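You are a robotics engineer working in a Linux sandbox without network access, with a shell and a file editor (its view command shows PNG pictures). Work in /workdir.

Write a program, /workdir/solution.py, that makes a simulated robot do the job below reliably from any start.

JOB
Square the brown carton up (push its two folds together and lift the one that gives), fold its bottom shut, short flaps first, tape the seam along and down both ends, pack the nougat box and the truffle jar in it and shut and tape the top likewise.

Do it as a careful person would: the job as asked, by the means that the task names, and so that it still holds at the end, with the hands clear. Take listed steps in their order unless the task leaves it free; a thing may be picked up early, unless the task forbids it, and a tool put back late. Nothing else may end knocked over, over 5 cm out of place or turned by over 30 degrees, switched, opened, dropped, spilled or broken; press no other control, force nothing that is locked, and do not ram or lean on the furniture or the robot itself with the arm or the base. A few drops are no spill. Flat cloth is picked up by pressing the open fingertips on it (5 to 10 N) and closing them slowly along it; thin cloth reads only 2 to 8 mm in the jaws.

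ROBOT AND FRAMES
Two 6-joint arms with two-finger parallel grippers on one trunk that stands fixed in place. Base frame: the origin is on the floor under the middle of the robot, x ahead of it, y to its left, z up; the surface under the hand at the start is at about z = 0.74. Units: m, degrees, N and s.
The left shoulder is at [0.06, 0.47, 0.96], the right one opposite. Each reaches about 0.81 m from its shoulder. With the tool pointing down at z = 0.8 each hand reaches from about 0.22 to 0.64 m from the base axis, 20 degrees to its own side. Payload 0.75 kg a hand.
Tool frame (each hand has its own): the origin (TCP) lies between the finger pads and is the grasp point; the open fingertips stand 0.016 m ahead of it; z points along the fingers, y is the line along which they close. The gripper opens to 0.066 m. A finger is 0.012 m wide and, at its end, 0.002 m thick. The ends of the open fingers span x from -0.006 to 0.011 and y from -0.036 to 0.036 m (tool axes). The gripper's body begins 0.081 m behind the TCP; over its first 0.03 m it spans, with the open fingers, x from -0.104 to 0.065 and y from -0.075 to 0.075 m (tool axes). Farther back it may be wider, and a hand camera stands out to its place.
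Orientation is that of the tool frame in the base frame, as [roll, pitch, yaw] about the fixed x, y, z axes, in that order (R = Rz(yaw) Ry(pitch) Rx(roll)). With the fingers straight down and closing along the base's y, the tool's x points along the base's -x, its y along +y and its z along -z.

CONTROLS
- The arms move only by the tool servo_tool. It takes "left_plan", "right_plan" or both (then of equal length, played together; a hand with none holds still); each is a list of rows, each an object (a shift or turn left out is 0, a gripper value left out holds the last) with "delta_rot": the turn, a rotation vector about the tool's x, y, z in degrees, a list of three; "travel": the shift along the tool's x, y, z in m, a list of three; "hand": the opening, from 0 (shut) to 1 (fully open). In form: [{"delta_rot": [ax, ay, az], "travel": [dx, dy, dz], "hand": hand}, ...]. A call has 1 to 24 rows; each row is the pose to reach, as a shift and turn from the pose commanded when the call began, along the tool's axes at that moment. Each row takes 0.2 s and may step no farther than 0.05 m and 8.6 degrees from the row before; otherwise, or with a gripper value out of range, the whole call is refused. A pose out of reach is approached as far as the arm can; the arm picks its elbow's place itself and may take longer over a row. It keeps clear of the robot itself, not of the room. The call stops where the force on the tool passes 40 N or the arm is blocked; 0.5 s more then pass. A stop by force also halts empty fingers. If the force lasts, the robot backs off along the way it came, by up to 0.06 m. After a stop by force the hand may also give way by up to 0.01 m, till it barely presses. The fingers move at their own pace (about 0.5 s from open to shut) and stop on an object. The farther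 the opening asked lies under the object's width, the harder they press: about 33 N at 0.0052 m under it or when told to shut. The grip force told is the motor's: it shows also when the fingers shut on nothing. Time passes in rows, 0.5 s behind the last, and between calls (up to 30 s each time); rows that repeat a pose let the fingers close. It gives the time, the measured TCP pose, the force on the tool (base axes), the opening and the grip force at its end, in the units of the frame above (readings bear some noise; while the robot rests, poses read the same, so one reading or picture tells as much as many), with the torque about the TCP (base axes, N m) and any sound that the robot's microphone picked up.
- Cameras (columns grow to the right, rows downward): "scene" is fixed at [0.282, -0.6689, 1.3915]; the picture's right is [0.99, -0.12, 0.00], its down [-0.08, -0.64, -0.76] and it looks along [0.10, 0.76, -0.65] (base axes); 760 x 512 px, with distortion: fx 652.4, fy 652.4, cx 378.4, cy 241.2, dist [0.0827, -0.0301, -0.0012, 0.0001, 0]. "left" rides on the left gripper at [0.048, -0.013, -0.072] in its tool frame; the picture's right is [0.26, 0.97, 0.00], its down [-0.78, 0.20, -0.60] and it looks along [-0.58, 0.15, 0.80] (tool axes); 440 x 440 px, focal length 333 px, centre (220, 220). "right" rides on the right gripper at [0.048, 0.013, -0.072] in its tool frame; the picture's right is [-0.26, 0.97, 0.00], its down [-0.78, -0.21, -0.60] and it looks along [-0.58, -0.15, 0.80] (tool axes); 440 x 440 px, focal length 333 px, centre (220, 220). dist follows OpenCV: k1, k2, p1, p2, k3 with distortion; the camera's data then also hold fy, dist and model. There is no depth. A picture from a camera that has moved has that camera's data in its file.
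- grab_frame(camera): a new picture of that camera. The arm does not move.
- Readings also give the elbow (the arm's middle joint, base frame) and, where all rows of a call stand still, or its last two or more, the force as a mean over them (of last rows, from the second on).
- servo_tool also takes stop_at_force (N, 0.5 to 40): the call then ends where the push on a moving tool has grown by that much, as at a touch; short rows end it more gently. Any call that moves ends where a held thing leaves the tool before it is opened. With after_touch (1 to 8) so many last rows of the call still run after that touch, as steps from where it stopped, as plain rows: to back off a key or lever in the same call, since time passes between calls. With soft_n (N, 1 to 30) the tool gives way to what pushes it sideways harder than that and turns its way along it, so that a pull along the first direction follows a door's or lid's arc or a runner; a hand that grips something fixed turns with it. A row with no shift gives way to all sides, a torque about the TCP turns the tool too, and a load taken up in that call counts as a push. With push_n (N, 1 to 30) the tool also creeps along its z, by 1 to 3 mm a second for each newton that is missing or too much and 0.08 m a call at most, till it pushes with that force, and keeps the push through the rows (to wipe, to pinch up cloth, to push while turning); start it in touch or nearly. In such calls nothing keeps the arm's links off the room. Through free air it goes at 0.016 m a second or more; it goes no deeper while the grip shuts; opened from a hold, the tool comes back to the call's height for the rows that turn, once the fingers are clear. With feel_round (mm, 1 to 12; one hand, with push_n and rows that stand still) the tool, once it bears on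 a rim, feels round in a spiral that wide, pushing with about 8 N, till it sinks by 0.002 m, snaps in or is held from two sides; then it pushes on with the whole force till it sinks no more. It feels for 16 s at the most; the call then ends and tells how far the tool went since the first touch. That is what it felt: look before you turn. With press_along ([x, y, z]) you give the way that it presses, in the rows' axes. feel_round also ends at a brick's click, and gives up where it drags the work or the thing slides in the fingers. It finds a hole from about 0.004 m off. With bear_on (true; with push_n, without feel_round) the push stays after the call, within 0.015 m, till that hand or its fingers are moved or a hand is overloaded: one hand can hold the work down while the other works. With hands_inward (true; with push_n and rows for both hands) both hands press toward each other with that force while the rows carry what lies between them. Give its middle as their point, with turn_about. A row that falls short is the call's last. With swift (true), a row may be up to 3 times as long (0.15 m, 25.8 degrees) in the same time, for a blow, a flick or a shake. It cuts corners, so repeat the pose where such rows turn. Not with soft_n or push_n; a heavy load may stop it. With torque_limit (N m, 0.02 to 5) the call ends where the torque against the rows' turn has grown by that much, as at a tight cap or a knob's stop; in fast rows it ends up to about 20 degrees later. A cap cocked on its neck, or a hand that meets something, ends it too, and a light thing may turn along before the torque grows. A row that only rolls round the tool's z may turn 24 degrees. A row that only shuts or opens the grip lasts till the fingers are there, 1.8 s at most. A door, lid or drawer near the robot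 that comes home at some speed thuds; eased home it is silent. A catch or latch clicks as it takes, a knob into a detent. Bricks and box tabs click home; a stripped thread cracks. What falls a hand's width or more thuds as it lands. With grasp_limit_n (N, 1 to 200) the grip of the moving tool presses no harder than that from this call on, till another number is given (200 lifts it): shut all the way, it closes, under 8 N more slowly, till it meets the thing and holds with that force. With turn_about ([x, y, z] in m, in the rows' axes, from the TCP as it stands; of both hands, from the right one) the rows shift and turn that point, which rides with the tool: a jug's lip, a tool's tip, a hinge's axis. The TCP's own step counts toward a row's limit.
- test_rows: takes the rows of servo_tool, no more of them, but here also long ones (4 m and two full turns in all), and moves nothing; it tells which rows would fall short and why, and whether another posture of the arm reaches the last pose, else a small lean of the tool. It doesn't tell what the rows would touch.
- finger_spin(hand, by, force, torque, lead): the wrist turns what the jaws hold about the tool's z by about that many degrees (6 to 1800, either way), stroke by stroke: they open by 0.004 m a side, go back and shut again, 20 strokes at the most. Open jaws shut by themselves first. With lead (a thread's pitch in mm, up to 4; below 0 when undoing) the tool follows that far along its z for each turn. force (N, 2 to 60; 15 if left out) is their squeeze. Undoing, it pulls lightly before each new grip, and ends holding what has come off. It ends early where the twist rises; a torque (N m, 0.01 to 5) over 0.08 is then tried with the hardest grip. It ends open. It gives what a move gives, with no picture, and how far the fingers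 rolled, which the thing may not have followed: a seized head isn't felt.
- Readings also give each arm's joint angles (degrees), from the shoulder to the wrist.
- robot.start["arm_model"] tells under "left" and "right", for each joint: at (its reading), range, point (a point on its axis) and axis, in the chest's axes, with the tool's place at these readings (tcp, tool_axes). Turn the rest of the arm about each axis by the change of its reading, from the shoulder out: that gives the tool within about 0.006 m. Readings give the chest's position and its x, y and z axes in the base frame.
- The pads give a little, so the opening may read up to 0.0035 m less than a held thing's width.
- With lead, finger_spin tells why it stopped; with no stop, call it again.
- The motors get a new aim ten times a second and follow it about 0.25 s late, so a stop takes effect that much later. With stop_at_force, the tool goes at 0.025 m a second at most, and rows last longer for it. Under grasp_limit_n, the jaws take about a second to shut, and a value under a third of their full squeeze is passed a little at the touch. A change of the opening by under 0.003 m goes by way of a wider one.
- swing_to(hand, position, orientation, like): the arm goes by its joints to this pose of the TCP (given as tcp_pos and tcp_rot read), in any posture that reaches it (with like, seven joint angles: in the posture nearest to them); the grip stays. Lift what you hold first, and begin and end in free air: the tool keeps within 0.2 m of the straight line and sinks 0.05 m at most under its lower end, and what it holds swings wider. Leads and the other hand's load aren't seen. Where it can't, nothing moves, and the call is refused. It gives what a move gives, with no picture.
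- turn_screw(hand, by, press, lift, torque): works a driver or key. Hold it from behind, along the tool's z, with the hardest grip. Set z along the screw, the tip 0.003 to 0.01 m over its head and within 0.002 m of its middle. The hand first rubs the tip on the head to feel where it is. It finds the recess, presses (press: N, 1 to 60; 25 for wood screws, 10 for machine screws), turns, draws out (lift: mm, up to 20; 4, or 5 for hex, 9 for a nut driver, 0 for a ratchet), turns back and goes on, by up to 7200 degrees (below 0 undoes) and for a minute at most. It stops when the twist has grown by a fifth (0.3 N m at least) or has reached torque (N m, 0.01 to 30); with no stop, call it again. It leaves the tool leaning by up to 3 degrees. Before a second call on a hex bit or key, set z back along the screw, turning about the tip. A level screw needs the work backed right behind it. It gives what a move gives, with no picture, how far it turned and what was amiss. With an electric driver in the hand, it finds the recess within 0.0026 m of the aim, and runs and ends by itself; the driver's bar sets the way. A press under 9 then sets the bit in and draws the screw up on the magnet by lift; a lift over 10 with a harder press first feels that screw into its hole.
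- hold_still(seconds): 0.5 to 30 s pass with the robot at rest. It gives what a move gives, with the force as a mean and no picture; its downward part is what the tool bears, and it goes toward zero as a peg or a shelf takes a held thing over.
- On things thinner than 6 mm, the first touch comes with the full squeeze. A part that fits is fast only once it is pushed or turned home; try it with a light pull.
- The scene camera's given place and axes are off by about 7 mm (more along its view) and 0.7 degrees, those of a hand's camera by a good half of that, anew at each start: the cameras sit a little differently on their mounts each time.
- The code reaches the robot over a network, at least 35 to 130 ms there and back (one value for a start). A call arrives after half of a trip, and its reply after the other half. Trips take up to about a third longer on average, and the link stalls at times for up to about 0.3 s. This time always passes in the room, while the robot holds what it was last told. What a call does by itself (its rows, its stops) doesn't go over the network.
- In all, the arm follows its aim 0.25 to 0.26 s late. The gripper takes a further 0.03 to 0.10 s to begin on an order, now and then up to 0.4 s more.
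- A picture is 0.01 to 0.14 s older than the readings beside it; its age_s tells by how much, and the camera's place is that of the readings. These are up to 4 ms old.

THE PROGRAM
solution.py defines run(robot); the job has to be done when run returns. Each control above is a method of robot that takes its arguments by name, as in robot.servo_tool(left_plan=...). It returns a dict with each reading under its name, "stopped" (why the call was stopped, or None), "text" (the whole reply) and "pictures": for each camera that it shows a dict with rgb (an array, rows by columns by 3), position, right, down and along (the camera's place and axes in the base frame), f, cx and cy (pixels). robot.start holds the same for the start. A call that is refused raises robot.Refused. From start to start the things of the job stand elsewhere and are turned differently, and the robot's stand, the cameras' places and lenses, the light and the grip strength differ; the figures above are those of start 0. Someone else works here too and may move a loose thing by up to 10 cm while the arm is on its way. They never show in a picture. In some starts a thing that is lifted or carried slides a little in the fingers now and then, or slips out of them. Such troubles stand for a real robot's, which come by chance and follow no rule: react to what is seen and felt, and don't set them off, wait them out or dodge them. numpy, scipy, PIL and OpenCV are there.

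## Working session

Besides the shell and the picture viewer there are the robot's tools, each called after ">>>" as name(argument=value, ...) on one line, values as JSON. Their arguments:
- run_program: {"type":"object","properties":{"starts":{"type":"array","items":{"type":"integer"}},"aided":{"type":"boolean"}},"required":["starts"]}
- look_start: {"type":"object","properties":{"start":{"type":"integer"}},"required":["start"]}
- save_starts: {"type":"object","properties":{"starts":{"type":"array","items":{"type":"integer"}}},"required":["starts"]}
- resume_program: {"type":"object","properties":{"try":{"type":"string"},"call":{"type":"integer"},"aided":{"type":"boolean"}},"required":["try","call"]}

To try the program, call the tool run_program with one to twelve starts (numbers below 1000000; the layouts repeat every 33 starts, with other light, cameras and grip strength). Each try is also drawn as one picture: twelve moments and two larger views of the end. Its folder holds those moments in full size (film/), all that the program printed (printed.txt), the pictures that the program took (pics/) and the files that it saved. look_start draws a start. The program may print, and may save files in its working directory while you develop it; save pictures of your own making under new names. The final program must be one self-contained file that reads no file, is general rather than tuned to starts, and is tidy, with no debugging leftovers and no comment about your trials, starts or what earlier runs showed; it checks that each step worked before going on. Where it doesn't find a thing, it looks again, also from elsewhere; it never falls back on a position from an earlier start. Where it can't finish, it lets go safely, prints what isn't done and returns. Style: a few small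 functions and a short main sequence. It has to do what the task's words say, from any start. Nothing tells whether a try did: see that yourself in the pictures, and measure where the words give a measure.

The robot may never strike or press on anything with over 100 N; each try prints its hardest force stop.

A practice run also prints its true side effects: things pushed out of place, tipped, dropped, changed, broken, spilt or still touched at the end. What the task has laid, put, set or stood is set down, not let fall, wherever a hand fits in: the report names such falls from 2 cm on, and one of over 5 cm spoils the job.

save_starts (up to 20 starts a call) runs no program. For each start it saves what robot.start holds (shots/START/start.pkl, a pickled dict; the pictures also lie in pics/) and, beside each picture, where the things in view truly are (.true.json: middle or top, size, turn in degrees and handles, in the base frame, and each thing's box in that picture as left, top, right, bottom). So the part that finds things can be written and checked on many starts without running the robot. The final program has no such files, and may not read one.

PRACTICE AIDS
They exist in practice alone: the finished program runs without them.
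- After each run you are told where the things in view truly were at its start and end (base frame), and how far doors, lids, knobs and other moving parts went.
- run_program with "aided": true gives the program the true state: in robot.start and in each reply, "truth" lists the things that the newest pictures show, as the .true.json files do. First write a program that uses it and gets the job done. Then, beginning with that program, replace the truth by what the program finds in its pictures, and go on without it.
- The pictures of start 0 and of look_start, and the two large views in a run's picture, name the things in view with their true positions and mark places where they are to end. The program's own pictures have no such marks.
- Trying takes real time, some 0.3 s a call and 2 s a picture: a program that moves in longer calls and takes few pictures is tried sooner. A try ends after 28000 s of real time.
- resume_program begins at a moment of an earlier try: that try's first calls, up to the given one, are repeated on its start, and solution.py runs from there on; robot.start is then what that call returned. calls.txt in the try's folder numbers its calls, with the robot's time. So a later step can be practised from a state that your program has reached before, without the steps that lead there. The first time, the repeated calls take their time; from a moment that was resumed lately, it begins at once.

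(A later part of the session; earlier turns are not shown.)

```bash
cd /workdir && sed -n 900,1250p solution.py
```

```text
def carry(arm, shape, origin, grip):
    balls = np.array(GRIPS[shape].balls)
    balls[:, :3] = at(np.linalg.inv(grip), balls[:, :3])
    arm.hold((shape, origin, grip), GRIPS[shape].weight, balls)


def lift(rig, arm, shape, grip, height):
    carry(arm, shape, rig.things.pop(shape), grip)
    rig.move({arm: [moved(arm.goal, height * Z)]}, 0.08)


def set_down(rig, arm, place, T, height=0.1):
    """Lower what the hand holds onto its place, where the tool has the pose T, and let go."""
    shape = arm.held[0]
    rig.travel(arm, moved(T, height * Z))
    rig.move({arm: [moved(T, 0.01 * Z)]})
    arm.weight = 0
    rig.move({arm: [(T, -Z)]}, 0.03)
    let_go(rig, arm, shape, place, height)


def let_go(rig, arm, shape, place, height):
    arm.hold(None)
    rig.things[shape] = place
    rig.grip([arm], min(OPEN, GRIPS[shape].width + 0.011))
    rig.move({arm: [moved(arm.goal, height * Z)]})


def free_place(rig, arm, shape, turn):
    """The nearest place on bare table where a thing is out of the way of the work."""
    now = rig.things[shape]
    others, flat = rig.parts(but=shape), flat_parts(rig.things[FLAT])

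    def merit(state):
        corners = [X + Y, X - Y, Y - X, -X - Y]
        points = np.vstack([at(part.frame, corners) for part in shape.parts(state)])
        points[:, 2] = TABLE
        around = np.vstack([points + 0.02 * d for d in (X, -X, Y, -Y)])
        bare = is_table(rig, around) | (distances(around, rig.parts()) < 0.05)
        grip = at(on_table(state), GRIPS[shape].point)
        margins = [np.abs(points[:, 1] - rig.site[1]).min() - 0.38, bare.mean() - 1,
                   distances(points, flat).min() - 0.1, distances(points, others).min() - 0.08,
                   0.51 - np.linalg.norm((grip - arm.shoulder)[:2]),
                   grip[0] - (0.42 if shape == GUN else 0.31)]
        return min(margins) - 0.02 * np.linalg.norm(state[:2] - now[:2])

    grid = product(np.arange(0.24, 0.7, 0.03), arm.side * np.arange(0.33, 0.75, 0.03))
    return max([np.r_[spot, turn, now[3:]] for spot in grid] + [now] * (shape != GUN), key=merit)


def put_aside(rig, shape):
    arm = arm_for(rig, shape)
    state = watch(rig, shape, [arm])
    place = free_place(rig, arm, shape, 0)
    if place is not state:
        far = np.linalg.norm(state[:2] - arm.shoulder[:2]) > 0.55
        grips = grips_from_above(shape, 25 if far else 0)
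        _, _, first, last = rig.choose((arm, [on_table(state) @ a, on_table(place) @ b], a, b)
                                       for a, b in product(grips, grips))
        close_on(rig, arm, shape, first)
        lift(rig, arm, shape, first, 0.1)
        set_down(rig, arm, place, on_table(place) @ last)
        find(rig, shape, [arm])


def close_on_tipped_gun(rig, grip):
    """Search round the tape gun's last place for it standing on edge; gives its state."""
    arm, guess, views = rig.right, rig.things[GUN], []
    for aside in (-0.12, 0, 0.12):
        rig.travel(arm, arm.facing(middle_of(GUN.parts(guess)) + aside * Y, lean(-X, 0), 0.42))
        views += rig.look([arm])
    del rig.things[GUN]
    rig.things[TIPPED_GUN] = locate(views, TIPPED_GUN, guess, rig.parts())[0]
    try:
        find(rig, TIPPED_GUN, [arm])
        close_on(rig, arm, TIPPED_GUN, grip)
    finally:
        state, rig.things[GUN] = rig.things.pop(TIPPED_GUN), guess
    return state


def roll_gun_flat(rig):
    """Tilt the tipped tape gun over the edge of its side plate, and ease it down."""
    arm, grip, edge = rig.right, pose(GRIPS[TIPPED_GUN].point, lean(-X, 0)), -0.027 * Y
    state = close_on_tipped_gun(rig, grip)
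    rig.things[GUN] = state + rot(Z, state[2]) @ [0, -0.176, -21.4]
    rig.move({arm: [on_table(state) @ placing(edge, edge, rot(X, angle)) @ grip
                    for angle in range(9, 46, 9)]}, 0.04)
    rig.grip([arm], OPEN)
    rig.move({arm: [on_table(state, height) @ moved(grip, -0.06 * Y) for height in (0, 0.1)]}, 0.04)


def watch_gun(rig):
    """Find the tape gun; after a fall it may have to be laid flat first."""
    try:
        return watch(rig, GUN, [rig.right])
    except Trouble:
        roll_gun_flat(rig)
        return watch(rig, GUN, [rig.right])


def slide_gun(rig, place):
    arm, stages = rig.right, between([on_table(rig.things[GUN]), on_table(place)])
    grips = [pose(GRIPS[GUN].point, lean(-X, tilt) @ rot(Z, roll))
             for roll, tilt in product((0, 180), (10, 30, -10))]
    _, path, grip = rig.choose((arm, [T @ grip for T in stages], grip) for grip in grips)
    close_on(rig, arm, GUN, grip)
    rig.move({arm: [(T, Z) for T in [arm.goal] + path[1:]] + path[-1:]}, 0.05)
    let_go(rig, arm, GUN, place, 0.1)
    if any(apart(on_table(watch(rig, GUN, [arm])), on_table(place)) > [0.03, 8]):
        raise Trouble("the tape gun did not come to its place")


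def ready_gun(rig):
    state = watch(rig, GUN, [rig.right])
    if rig.gun_home is None:
        rig.gun_home = state
    rig.gun_rest = free_place(rig, rig.right, GUN, -20)
    slide_gun(rig, rig.gun_rest)


def tidy_up(rig):
    watch_gun(rig)
    slide_gun(rig, rig.gun_home)
    for arm in rig.arms:
        rig.travel(arm, arm.home)


def put_in(rig, shape, carton):
    """Set a thing into the half of the carton that is farther from its hand."""
    arm = arm_for(rig, shape)
    state = watch(rig, shape, [arm])
    aside, turn, roll = (0.027, 180, 8) if shape == NOUGAT else (0.033, 90, 0)
    spot = at(on_table(carton), -arm.side * aside * Y)
    place = np.r_[spot[:2], carton[2] + arm.side * turn, 2 * BOARD]
    grips = grips_from_above(shape, 12)
    grip = rig.choose((arm, [on_table(state) @ grip], grip) for grip in grips)[2]
    close_on(rig, arm, shape, grip)
    lift(rig, arm, shape, grip, 0.12)
    rig.travel(rig.other(arm), rig.other(arm).home)
    grip = pose(GRIPS[shape].point, rot(X, arm.side * roll) @ lean(X, 12))
    set_down(rig, arm, place, on_table(place, 0.007 + 0.025 * sin(roll)) @ grip, 0.17)


def is_inside(state, carton):
    x, y, _ = rot(Z, -carton[2]) @ (state[:3] - carton[:3])
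    return abs(x) < LENGTH / 2 and abs(y) < WIDTH / 2


def pack(rig, shape):
    carton = watch(rig, CARTON, rig.arms)
    if not is_inside(rig.things[shape], carton):
        put_in(rig, shape, carton)
    for arm in rig.arms[::-1 if shape == JAR else 1]:
        rig.travel(rig.other(arm), rig.other(arm).home)
        rig.travel(arm, arm.facing(on_table(carton)[:3, 3], lean(-arm.side * Y, -27), 0.37))
        state, score = locate(rig.look([arm]), shape, rig.things[shape])
        if score > 0.5 and is_inside(state, carton):
            rig.things[shape] = state
            return
    rig.things[shape] = rig.things[shape] * [1, 1, 1, 0]
    watch(rig, shape, rig.arms)
    raise Trouble(f"the {shape.name} is not in the carton")


# ---------------------------------------------------------------- squaring the carton up

def at_edge(arm, state, across, tilt, forward=0):
    """The shut fingertips against a fold of the flat carton or, across, against its flaps.

    Gives the tool's pose and the direction away from the carton.
    """
    out = on_table(state)[:3, int(across)]
    out = out * arm.side * np.sign(out[1])
    along = arm.side * np.cross(Z, out)
    edge = on_table(state)[:3, 3] + (0.1225 if across else 0.171) * out
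    R = rot(Y, forward) @ rot(along, arm.side * tilt) @ lean(along, 0)
    return placing(FINGERTIP, edge, R), out


def flank(rig, edges):
    """Set the fingertips down beside two edges; gives how high each hand feels the table to be."""
    beside = {arm: moved(T, 0.015 * out) for arm, (T, out) in edges.items()}
    for arm, T in beside.items():
        rig.travel(arm, moved(T, 0.06 * Z))
    recheck(rig, FLAT, rig.arms)
    rig.grip(rig.arms, 0)
    rig.move({arm: [moved(T, 0.008 * Z), (T, -5 * Z)] for arm, T in beside.items()}, 0.04)
    return {arm: at(arm.tool(), FINGERTIP)[2] - TABLE for arm in rig.arms}


def slide_flat(rig, stages):
    """Slide the flat carton between both hands through these states."""
    across, edges, slides, exits = abs(sin(stages[:, 2].mean())) < 0.7, {}, {}, {}
    for arm in rig.arms:
        options = [[at_edge(arm, stage, across, *angles) for stage in stages]
                   for angles in product((10, 20, 30, 0), (0, -12, 20, 35))]
        edges[arm] = rig.choose((arm, [T for T, _ in way], way) for way in options)[2]
    felt = flank(rig, {arm: way[0] for arm, way in edges.items()})
    for arm, way in edges.items():
        raised = (felt[arm] + 0.002) * Z
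        slides[arm] = [moved(arm.goal, raised)] + [(moved(T, raised), -4 * out) for T, out in way]
        last, out = moved(way[-1][0], raised), way[-1][1]
        exits[arm] = [last] + [moved(last, 0.015 * out + rise * Z) for rise in (0.002, 0.08)]
    rig.move(slides, 0.05)
    rig.things[FLAT] = stages[-1]
    rig.move(exits)


def line_up(rig):
    """Bring the flat carton to the work place, its giving fold to the right."""
    for _ in range(6):
        state = watch(rig, FLAT, rig.arms)
        miss = np.r_[rig.site - state[:2], np.clip(wrap(-90 - state[2]), -50, 50), 0, 0, 0]
        if np.linalg.norm(miss[:2]) < 0.025 and abs(miss[2]) < 5:
            return
        slide_flat(rig, np.linspace(state, state + miss, 9))
    raise Trouble("the flat carton does not come to the work place")


def fold_ways(rig, felt, wall, floor, force):
    """Waypoints at the two folds, with the right wall and the lower one raised by these angles."""
    tilt = np.interp(wall + floor, [18, 70, 100, 130], [30, 48, 48, 65])
    (left, out), (right, _) = [at_edge(arm, rig.things[FLAT], False, tilt) for arm in rig.arms]
    slide = -0.3 * WIDTH * max(0, cos(18) - cos(wall)) * out
    left = moved(left, slide + LENGTH * ((cos(floor) - 1) * out + sin(floor) * Z))
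    right = moved(right, slide + WIDTH * ((1 - cos(wall)) * out + sin(wall) * Z))
    push = force * unit(right[:3, 3] - left[:3, 3])
    return {rig.left: (moved(left, (felt[rig.left] + 0.0018) * Z), push),
            rig.right: (moved(right, (felt[rig.right] + 0.0076) * Z), -push)}


def check_carton(rig, state):
    """See that the carton has come to this state; if not, go by what was known before."""
    known = dict(rig.things)
    rig.things.pop(FLAT, None)
    rig.things[CARTON] = state
    try:
        if abs(watch(rig, CARTON, rig.arms)[CORNER] - 90) > 25:
            raise Trouble("the carton is not square")
    except Trouble:
        rig.things = known
        raise


def square(rig):
    """Push the folds together, lift the one that gives, and bend past square so that it stays."""
    line_up(rig)
    edges = {arm: at_edge(arm, rig.things[FLAT], False, 30) for arm in rig.arms}
    ways, out = partial(fold_ways, rig, flank(rig, edges)), edges[rig.left][1]
    rig.move({arm: [moved(T, 0.01 * arm.side * out)] for arm, (T, _) in ways(0, 0, 0).items()})
    rig.sweep(ways, (0, 0, 0), (0, 0, 12), (20, 0, 12), (40, 0, 5), speed=0.04)
    wanted = apart(rig.left.goal, rig.right.goal)[0]
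    if abs(apart(rig.left.tool(), rig.right.tool())[0] - wanted) > 0.011:
        rig.sweep(ways, (40, 0, 5), (0, 0, 8), (0, 0, 0))
        raise Trouble("the fold does not give")
    rig.sweep(ways, (40, 0, 5), (100, 0, 3), speed=0.04)
    rig.sweep(ways, (100, 0, 3), (93, 10, 2), (90, 48, 2))
    rig.wait(8)
    rig.sweep(ways, (90, 48, 2), (90, 30, 1), (92, 0, 0))
    rig.move({arm: [moved(arm.goal, 0.04 * arm.side * out + 0.004 * Z)] for arm in rig.arms}, 0.03)
    rig.move({arm: [moved(arm.goal, 0.04 * arm.side * out + 0.08 * Z)] for arm in rig.arms})
    check_carton(rig, np.r_[rig.things[FLAT][:3] + 0.02 * out, 90, 88, np.zeros(5)])


def lead(rig, heading_to):
    """Pinch a long flap and by it stand the carton upright on the work place."""
    state = watch(rig, CARTON, rig.arms)
    goal = np.r_[rig.site, state[2] + wrap(heading_to - state[2], 180), 0, state[CORNER:]]
    shares = np.linspace(0, 1, 13)
    stages = [moved(carton_pose(state + s * (goal - state)), 0.008 * sin(180 * s) * Z)
              for s in shares]

    def path(wall, end, tilt, roll, bend):
        crease = wall.middle + wall.height * Z
        pinch = pose(0.057 * Z + 0.02 * end, lean(end, tilt) @ rot(Z, roll))
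        held = [T @ pose(crease, rot(wall.along, bend * (1 - s) ** 2)) @ pinch
                for s, T in zip(shares, stages)]
        first = pose(at(stages[0], crease + pinch[:3, 3]), held[0][:3, :3])
        return [moved(first, 0.04 * stages[0][:3, 2]), first, *held, moved(held[-1], 0.05 * Z)]

    arm, way = rig.choose(product(rig.arms, [path(*option) for option in product(
        walls(state[CORNER])[::2], (X, -X), (0, 20, 35), (0, 180), (0, state[ROLL] / 4))]))
    rig.travel(arm, moved(way[0], 0.06 * sin(state[ROLL]) * Z))
    glance(rig, [arm], 0.03)
    rig.grip([arm], 0.04)
    rig.move({arm: way[:3]}, 0.06)
    rig.grip([arm], 0)
    rig.move({arm: way[3:-1]}, 0.08)
    rig.grip([arm], 0.04)
    rig.move({arm: way[-1:]})
    check_carton(rig, goal)
    if any(apart(on_table(rig.things[CARTON]), on_table(goal)) > [0.025, 10]):
        raise Trouble("the carton did not follow the hand")


def stand_up(rig):
    lead(rig, -90)


def turn_for_taping(rig):
    """Turn the seam so that the right arm can take the tape gun along all of it."""
    lead(rig, np.interp(rig.site[0], [0.36, 0.42], [-26, -32]))


def true_up(rig, state):
    """Hang a skewed carton from its short flaps, bend it the other way and set it down square."""
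    goal = np.r_[rig.site, state[2] + wrap(-90 - state[2], 180), 0, 90, state[LOWER:]]

    def ways(share, rise, past):
        stage = state + share * (goal - state)
        T = moved(carton_pose(stage), (0.057 + rise) * Z)
        pair = walls(stage[CORNER] + past * np.sign(90 - state[CORNER]))[1::2]
        return {arm: T @ pose(wall.middle + wall.height * Z, lean(arm.side * wall.along, 0))
                for arm, wall in zip(rig.arms, pair[::1 if sin(goal[2]) > 0 else -1])}

    come_to(rig, {arm: (T, 0 * Z) for arm, T in ways(0, 0, 0).items()})
    rig.grip(rig.arms, 0)
    rig.sweep(ways, (0, 0, 0), (0, 0.008, 0), (1, 0.008, 0), (1, 0.008, 42))
    rig.wait(6)
    rig.sweep(ways, (1, 0.008, 42), (1, 0.008, 0), (1, 0, 0))
    rig.grip(rig.arms, 0.04)
    rig.sweep(ways, (1, 0, 0), (1, 0.06, 0))
    check_carton(rig, goal)


def turn_over(rig):
    """Hold the taped carton between both hands by its long walls and turn it upside down."""
    state = watch(rig, CARTON, rig.arms)
    state[UPPER:] = 90

    def ways(share, rise, off, force):
        place = state[:2] + share * (rig.site - state[:2])
        turn = np.interp(share, [0, 0.3, 0.7, 1], [state[2], -15, -15, -25])
        T = moved(carton_pose(np.r_[place, turn, state[ROLL:]], -180 * share), rise * Z)
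        result = {}
        for arm in rig.arms:
            out = arm.side * Y
            R = rot(out, -20) @ axes(-out, Z) @ rot(Y, -25 * T[2, 2])
            result[arm] = (T @ placing(FINGERTIP, (WIDTH / 2 + BOARD + off) * out, R),
                           T[:3, :3] @ out * -force)
        return result

    for arm, (T, _) in ways(0, 0.06, 0.04, 0).items():
        rig.travel(arm, T)
    glance(rig, rig.arms)
    rig.grip(rig.arms, 0.046)
    rig.sweep(ways, (0, 0.06, 0.04, 0), (0, 0, 0.02, 0), (0, 0, 0, 0), (0, 0, 0, 6),
              (0, 0.015, 0, 6))
```

```bash
cd /workdir && sed -n 1250,1577p solution.py
```

```text
              (0, 0.015, 0, 6))
    rig.sweep(ways, *[(share, 0.015, 0, 6) for share in np.linspace(0, 1, 4)], speed=0.1)
    rig.sweep(ways, (1, 0.015, 0, 6), (1, 0, 0, 6), (1, 0, 0, 0), (1, 0, 0.03, 0),
              (1, 0.06, 0.05, 0))
    check_carton(rig, np.r_[rig.site, -25, 0, 90, 90, np.zeros(4)])


# ---------------------------------------------------------------- flaps

# A flap's place in the carton's state, the middle of its crease and its wall's outward normal.
Hinge = namedtuple("Hinge", "index middle out")


def hinges(rig, state, first):
    """For each hand one of the long flaps (first is 0) or of the short ones (first is 1)."""
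    T = carton_pose(state)
    pair = [Hinge(UPPER + i, at(T, middle @ out * out + height * Z), T[:3, :3] @ out)
            for i, (middle, _, out, _, height) in enumerate(walls(state[CORNER]))][first::2]
    return dict(zip(rig.arms, sorted(pair, key=lambda hinge: -hinge.out[1])))


def flap_ways(flaps, turns, angle, radius, force, off=BOARD):
    """Waypoints with the fingertips on the flaps, so far from the crease and off their plane."""
    ways = {}
    for arm, hinge in flaps.items():
        normal = cos(angle) * hinge.out + sin(angle) * Z
        spot = hinge.middle + radius * (cos(angle) * Z - sin(angle) * hinge.out) + off * normal
        edge = -0.006 * np.clip(3 * np.sign(off) * normal @ turns[arm][:, 0], -1, 1)
        ways[arm] = placing(FINGERTIP + edge * X, spot, turns[arm]), -force * normal
    return ways


def come_to(rig, ways):
    """Bring the hands down onto these waypoints from above."""
    for arm, (T, _) in ways.items():
        rig.travel(arm, moved(T, 0.03 * Z - 0.03 * T[:3, 2]))
    glance(rig, list(ways))
    rig.move({arm: [way] for arm, way in ways.items()})


def check_flaps(rig, flaps, least, most):
    rig.move({arm: [moved(arm.goal, 0.04 * Z - 0.04 * arm.goal[:3, 2])] for arm in rig.arms})
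    state = watch(rig, CARTON, rig.arms)
    if not all(least < state[hinge.index] < most for hinge in flaps.values()):
        raise Trouble("a flap does not stay where it was folded")


def fold_short_flaps(rig):
    """Fold them in and well past shut, so that they spring back to about level."""
    if abs(watch(rig, CARTON, rig.arms)[CORNER] - 90) > 6 and not rig.things[CARTON][LOWER]:
        true_up(rig, rig.things[CARTON])
    state = rig.things[CARTON]
    flaps = hinges(rig, state, 1)
    turns = {arm: lean(hinge.out, 32) for arm, hinge in flaps.items()}
    far = flaps[rig.right].out
    if far[0] > 0.5:  # too far to lean outward: reach in from the side with shut fingers
        turns[rig.right] = lean(np.cross(far, Z), 30) @ rot(X, -10)
        rig.grip([rig.right], 0)
    ways = partial(flap_ways, flaps, turns)
    come_to(rig, ways(0, 0.055, 0, 0.025))
    rig.sweep(ways, (0, 0.055, 0, 0.025), (0, 0.052, 0, BOARD))
    rig.sweep(ways, (0, 0.052, 0), (20, 0.052, 2), (50, 0.052, 3), (85, 0.052, 3), (115, 0.052, 3),
              (40, 0.052, 0), (50, 0.028, 0), (100, 0.028, 4), (138, 0.028, 7))
    rig.wait(6)
    rig.sweep(ways, (138, 0.028, 7), (100, 0.028, 2), (70, 0.028, 0))
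    state[UPPER + 1::2] = 83
    check_flaps(rig, flaps, 55, 120)


def fold_long_flaps(rig):
    """Fold them shut and crease them; they spring back about half way."""
    state = watch(rig, CARTON, rig.arms)
    flaps = hinges(rig, state, 0)
    ways = partial(flap_ways, flaps, {arm: lean(hinge.out, 60) for arm, hinge in flaps.items()})
    start = state[UPPER::2].min() - 20
    under = ways(start, 0.055, 0)
    come_to(rig, {arm: (moved(T, 0.035 * flaps[arm].out), 0 * Z) for arm, (T, _) in under.items()})
    rig.move({arm: [way] for arm, way in under.items()})
    angles = [start] + [angle for angle in range(0, 91, 15) if angle > start]
    rig.sweep(ways, *[(angle, 0.055, np.clip(angle / 10, 0, 4)) for angle in angles])
    rig.wait(4)
    rig.sweep(ways, (90, 0.055, 4), (70, 0.055, 0), (30, 0.055, 0))
    state[UPPER::2] = 48
    check_flaps(rig, flaps, 33, 100)


def spread_flaps(rig):
    """Bend the long flaps outward to let the hands in."""
    state = watch(rig, CARTON, rig.arms)
    flaps = hinges(rig, state, 0)
    turns = {arm: lean(hinge.out, 35) @ rot(Z, 180 * (arm is rig.left))
             for arm, hinge in flaps.items()}
    ways = partial(flap_ways, flaps, turns)
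    come_to(rig, ways(0, 0.095, 0, -0.028))
    rig.sweep(ways, (0, 0.095, 0, -0.028), (0, 0.058, 0, -0.028), (-30, 0.055, -2, -BOARD),
              (-110, 0.055, -4, -BOARD))
    rig.wait(4)
    rig.sweep(ways, (-110, 0.055, -4, -BOARD), (-90, 0.055, 0, -BOARD), (-30, 0.055, 0, -BOARD))
    state[UPPER::2] = -62
    check_flaps(rig, flaps, -100, -45)


# ---------------------------------------------------------------- taping

ROLLER, TAIL = 0.012, 0.042  # the roller's radius; how far the tape goes down each end
END = LENGTH / 2 + BOARD + ROLLER  # from the carton's middle to the roller on an end wall
SLANT = 35  # of the fingers on the handle; the gun's weight may pull it on to 53
HANDLE = np.array([-0.19, 0.034, 0, 0, SLANT, 0])


def gun_grip(state):
    """The tool's pose in the gun's frame: its place, and its turns about x, y and z."""
    return pose(state[:3], rot([state[3], 0, state[5]]) @ lean(X, -state[4]))


def grip_seen(rig, eye, expected=HANDLE):
    """How far the gun has slid and drooped in the right hand, seen by either hand's camera."""
    view, = rig.look([eye])
    tool, near = rig.right.tool(), eye is rig.right
    spread = np.array([0.01, 0.001 * near, 0.003, near, 4, near])

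    def parts(state):
        return gun_parts(tool @ np.linalg.inv(gun_grip(state)), GLOSSY if near else TAPE)

    def merit(change):
        return agreement([view], parts(expected + change * spread)) - 0.01 * np.linalg.norm(change)

    change = max(product(range(-5, 1), [0], [0], [0], range(-1, 6), [0]), key=merit)
    state = fit([view], Shape("held gun", parts, spread, 0), expected + change * spread)
    if agreement([view], parts(state)) < 0.65:
        raise Trouble("the tape gun does not sit in the hand")
    carry(rig.right, GUN, rig.right.held[1], moved(gun_grip(state), 0.029 * Z))
    return state


def take_gun(rig):
    arm, grip = rig.right, pose(GRIPS[GUN].point, lean(X, -SLANT))
    if any(apart(on_table(watch_gun(rig)), on_table(rig.gun_rest)) > [0.04, 10]):
        slide_gun(rig, rig.gun_rest)
    close_on(rig, arm, GUN, grip)
    lift(rig, arm, GUN, grip, 0.19)


def lay_gun_down(rig):
    """Set the drooping roller on the table, then lower the handle round it."""
    arm, place, foot = rig.right, rig.gun_rest, np.array([ROLLER, 0, -0.029])
    rig.travel(arm, on_table(place, 0.19) @ gun_grip(HANDLE))
    state = grip_seen(rig, arm)
    handle = state[:3] - foot
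    path = [on_table(place, 0.029) @ pose(foot + rot(Y, droop) @ handle, lean(X, -SLANT))
            for droop in np.linspace(state[4] - SLANT, 0, 6)]
    rig.move({arm: [moved(path[0], 0.04 * Z), path[0]]}, 0.06)
    arm.weight = 0
    rig.move({arm: path[1:]}, 0.05)
    let_go(rig, arm, GUN, place, 0.1)


def pressing(top, out, aside, tilt, height, force):
    """A waypoint with the open fingertips over the carton's top, so far from its middle."""
    spot = aside * out + height * Z
    return top @ placing(FINGERTIP + 0.008 * X, spot, lean(out, tilt)), -force * Z


def hold_shut(rig, top):
    """Press both long flaps down near one end, a finger on each."""
    arm = rig.left
    rig.grip([arm], OPEN)
    come_to(rig, {arm: pressing(top, -X, 0.05, 50, 0.06, 0)})
    for angle in range(50, 91, 10):
        arm.opening = WIDTH + BOARD - 0.108 * sin(angle)
        rig.move({arm: [pressing(top, -X, 0.05, 50, 0.054 * cos(angle), 0.3 * (angle - 40))]}, 0.04)
    rig.move({arm: [(arm.goal, -20 * Z)]})


def hold_aside(rig, top):
    """Leave the seam free and hold the carton down beside it."""
    arm = rig.left
    rig.move({arm: [arm.goal, pressing(top, -X, 0.05, 58, 0.05, 0)]})
    rig.grip([arm], OPEN)
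    rig.travel(arm, pressing(top, Y, 0.08, 50, 0.07, 0)[0])
    stages = (0.02, 0), (0, 0), (0, 20)
    rig.move({arm: [pressing(top, Y, 0.058, 50, *stage) for stage in stages]}, 0.05)


def rolling(top, state, x, z, slope, push_x=0, push_z=0):
    """A waypoint with the roller in the plane of the seam; at the far end the gun may lean back."""
    aside = np.interp(x, [0.084, END], [0, max(0, state[4] - 50)])
    gun = top @ pose([x, 0, z], rot(X, aside) @ rot(Y, slope) @ rot(X, 90))
    return gun @ gun_grip(state), top[:3, :3] @ [push_x, 0, push_z]


def draw_tape(rig, top):
    """Roll the tape up the far end, along the seam and down the near end, and cut it there."""
    arm, state = rig.right, grip_seen(rig, rig.right)

    def roll(*stages):
        rig.move({arm: [rolling(top, state, *stage) for stage in stages]}, 0.04)

    rig.travel(arm, rolling(top @ pose(-0.1 * Y), state, END + 0.03, 0.028, 85)[0])
    hold_shut(rig, top)
    roll((END + 0.017, 0.028, 84))
    state = grip_seen(rig, rig.left, state)
    arm.contact = np.linalg.inv(gun_grip(state))[:3, 3]
    rig.heard = ""
    for force in (7.5, 9, 11):
        if "rip" not in rig.heard:
            roll((END + 0.025, -TAIL, 92), (END + 0.003, -TAIL, 99), (END, -TAIL, 99, -force),
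                 (END, -0.009, 99, -force), (END, -0.006, 98))
    roll((END + 0.003, 0.022, 88), (0.087, 0.022, 78), (0.084, ROLLER, 76, -1, -6),
         (0.03, ROLLER, 70, -1, -6))
    hold_aside(rig, top)
    roll((-0.04, ROLLER, 55, -1, -6), (-0.092, ROLLER, 40, -1, -6), (-0.102, 0.013, 38),
         (-END - 0.014, ROLLER, 35), (-END - 0.014, -0.017, 35), (-END, -0.017, 35, 6.5),
         (-END, -TAIL, 35, 6.5, -1), (-END, -TAIL, 46, 6), (-END, -TAIL, 56, 4),
         (-END - 0.03, -TAIL, 56))
    roll((-END - 0.03, 0.03, 60))
    arm.contact = FINGERTIP
    rig.move({rig.left: [rig.left.goal, moved(rig.left.goal, 0.08 * Z + 0.04 * top[:3, 1])]})


def shows_tape(view, points, across):
    """At which of these points a strip is warmer in colour than the card on both sides of it."""
    rgb = cv2.blur(view.rgb, (5, 5))
    pixels = view.pixels(points + np.outer([-0.01, 0.01, -0.045, 0.045], across)[:, None])
    red, _, blue = np.moveaxis(cv2.remap(rgb, np.float32(pixels), None, cv2.INTER_LINEAR), 2, 0)
    warmth = np.log((red + 4) / (blue + 4))
    return warmth[:2].min(0) - warmth[2:].max(0) > 0.08


def is_taped(rig):
    """Look at the seam from above and at both ends."""
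    state = watch(rig, CARTON, rig.arms)
    if state[UPPER::2].max() < 70:
        return False
    ends, across, views = hinges(rig, state, 1), on_table(state)[:3, 1], rig.look(rig.arms)
    for arm, (_, edge, out) in ends.items():
        poses = islice(viewpoints(rig, arm, edge, 0.22), 60)
        rig.travel(arm, max(poses, key=lambda T: unit((T @ arm.mount)[:3, 3] - edge) @ out))
        views += rig.look([arm])
        rig.travel(arm, arm.home)
        if not all(shows_tape(views[-1], edge - np.outer([0.008, 0.016, 0.024], Z), across)):
            return False
    seam = np.linspace(*[hinge.middle + 0.005 * Z for hinge in ends.values()], 14)[1:-1]
    return np.any([shows_tape(view, seam, across) for view in views], axis=0).mean() > 0.8


def tape(rig):
    if is_taped(rig):
        return
    take_gun(rig)
    draw_tape(rig, carton_pose(rig.things[CARTON]) @ pose(0.052 * Z))
    rig.things[CARTON][UPPER:] = 90
    rig.travel(rig.left, rig.left.home)
    lay_gun_down(rig)
    if not is_taped(rig):
        raise Trouble("the tape does not run along the seam and down both ends")


# ---------------------------------------------------------------- the job

TRIES = 6
STEPS = [("finding the things", survey),
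         ("moving the tape gun aside", ready_gun),
         ("moving the truffle jar aside", partial(put_aside, shape=JAR)),
         ("moving the nougat box aside", partial(put_aside, shape=NOUGAT)),
         ("lining the flat carton up", line_up),
         ("squaring the carton", square),
         ("standing the carton up", stand_up),
         ("folding the short bottom flaps", fold_short_flaps),
         ("turning the carton for taping", turn_for_taping),
         ("folding the long bottom flaps", fold_long_flaps),
         ("taping the bottom", tape),
         ("turning the carton over", turn_over),
         ("spreading the long flaps", spread_flaps),
         ("packing the nougat box", partial(pack, shape=NOUGAT)),
         ("packing the truffle jar", partial(pack, shape=JAR)),
         ("folding the short top flaps", fold_short_flaps),
         ("folding the long top flaps", fold_long_flaps),
         ("taping the top", tape),
         ("putting the tape gun back", tidy_up)]


def withdraw(rig, arm):
    """Let go of the work and draw the hand back from it, as far as its joints allow."""
    arm.contact = FINGERTIP
    if not arm.held:
        rig.grip([arm], min(OPEN, arm.gap + 0.012))
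    way = between([arm.goal, moved(arm.goal, 0.03 * Z - 0.04 * arm.goal[:3, 2])])
    rig.move({arm: [T for T in way if arm.ease([T]) >= min(3, arm.ease(way[:1]))]}, 0.05)


def back_off(rig):
    """Take the hands off the work and put back what they hold."""
    rig.relax()
    for arm in rig.arms:
        works(rig, "letting go", partial(withdraw, arm=arm))
    for arm in rig.arms:
        if arm.held and arm.held[0] == GUN:
            lay_gun_down(rig)
        elif arm.held:
            set_down(rig, arm, arm.held[1], on_table(arm.held[1]) @ arm.held[2])
        rig.travel(arm, arm.home)


def works(rig, name, step):
    try:
        step(rig)
    except (Trouble, rig.robot.Refused) as trouble:
        print(f"While {name}: {trouble}.")
        return False
    return True


def attempt(rig, name, step):
    for _ in range(TRIES):
        if works(rig, name, step):
            return True
        if not any(works(rig, "backing off", back_off) for _ in range(TRIES)):
            break
    return False


def run(robot):
    rig = Rig(robot)
    for i, (name, step) in enumerate(STEPS):
        if not attempt(rig, name, step):
            print("Not done:", ", ".join(name for name, _ in STEPS[i:]))
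            break
```

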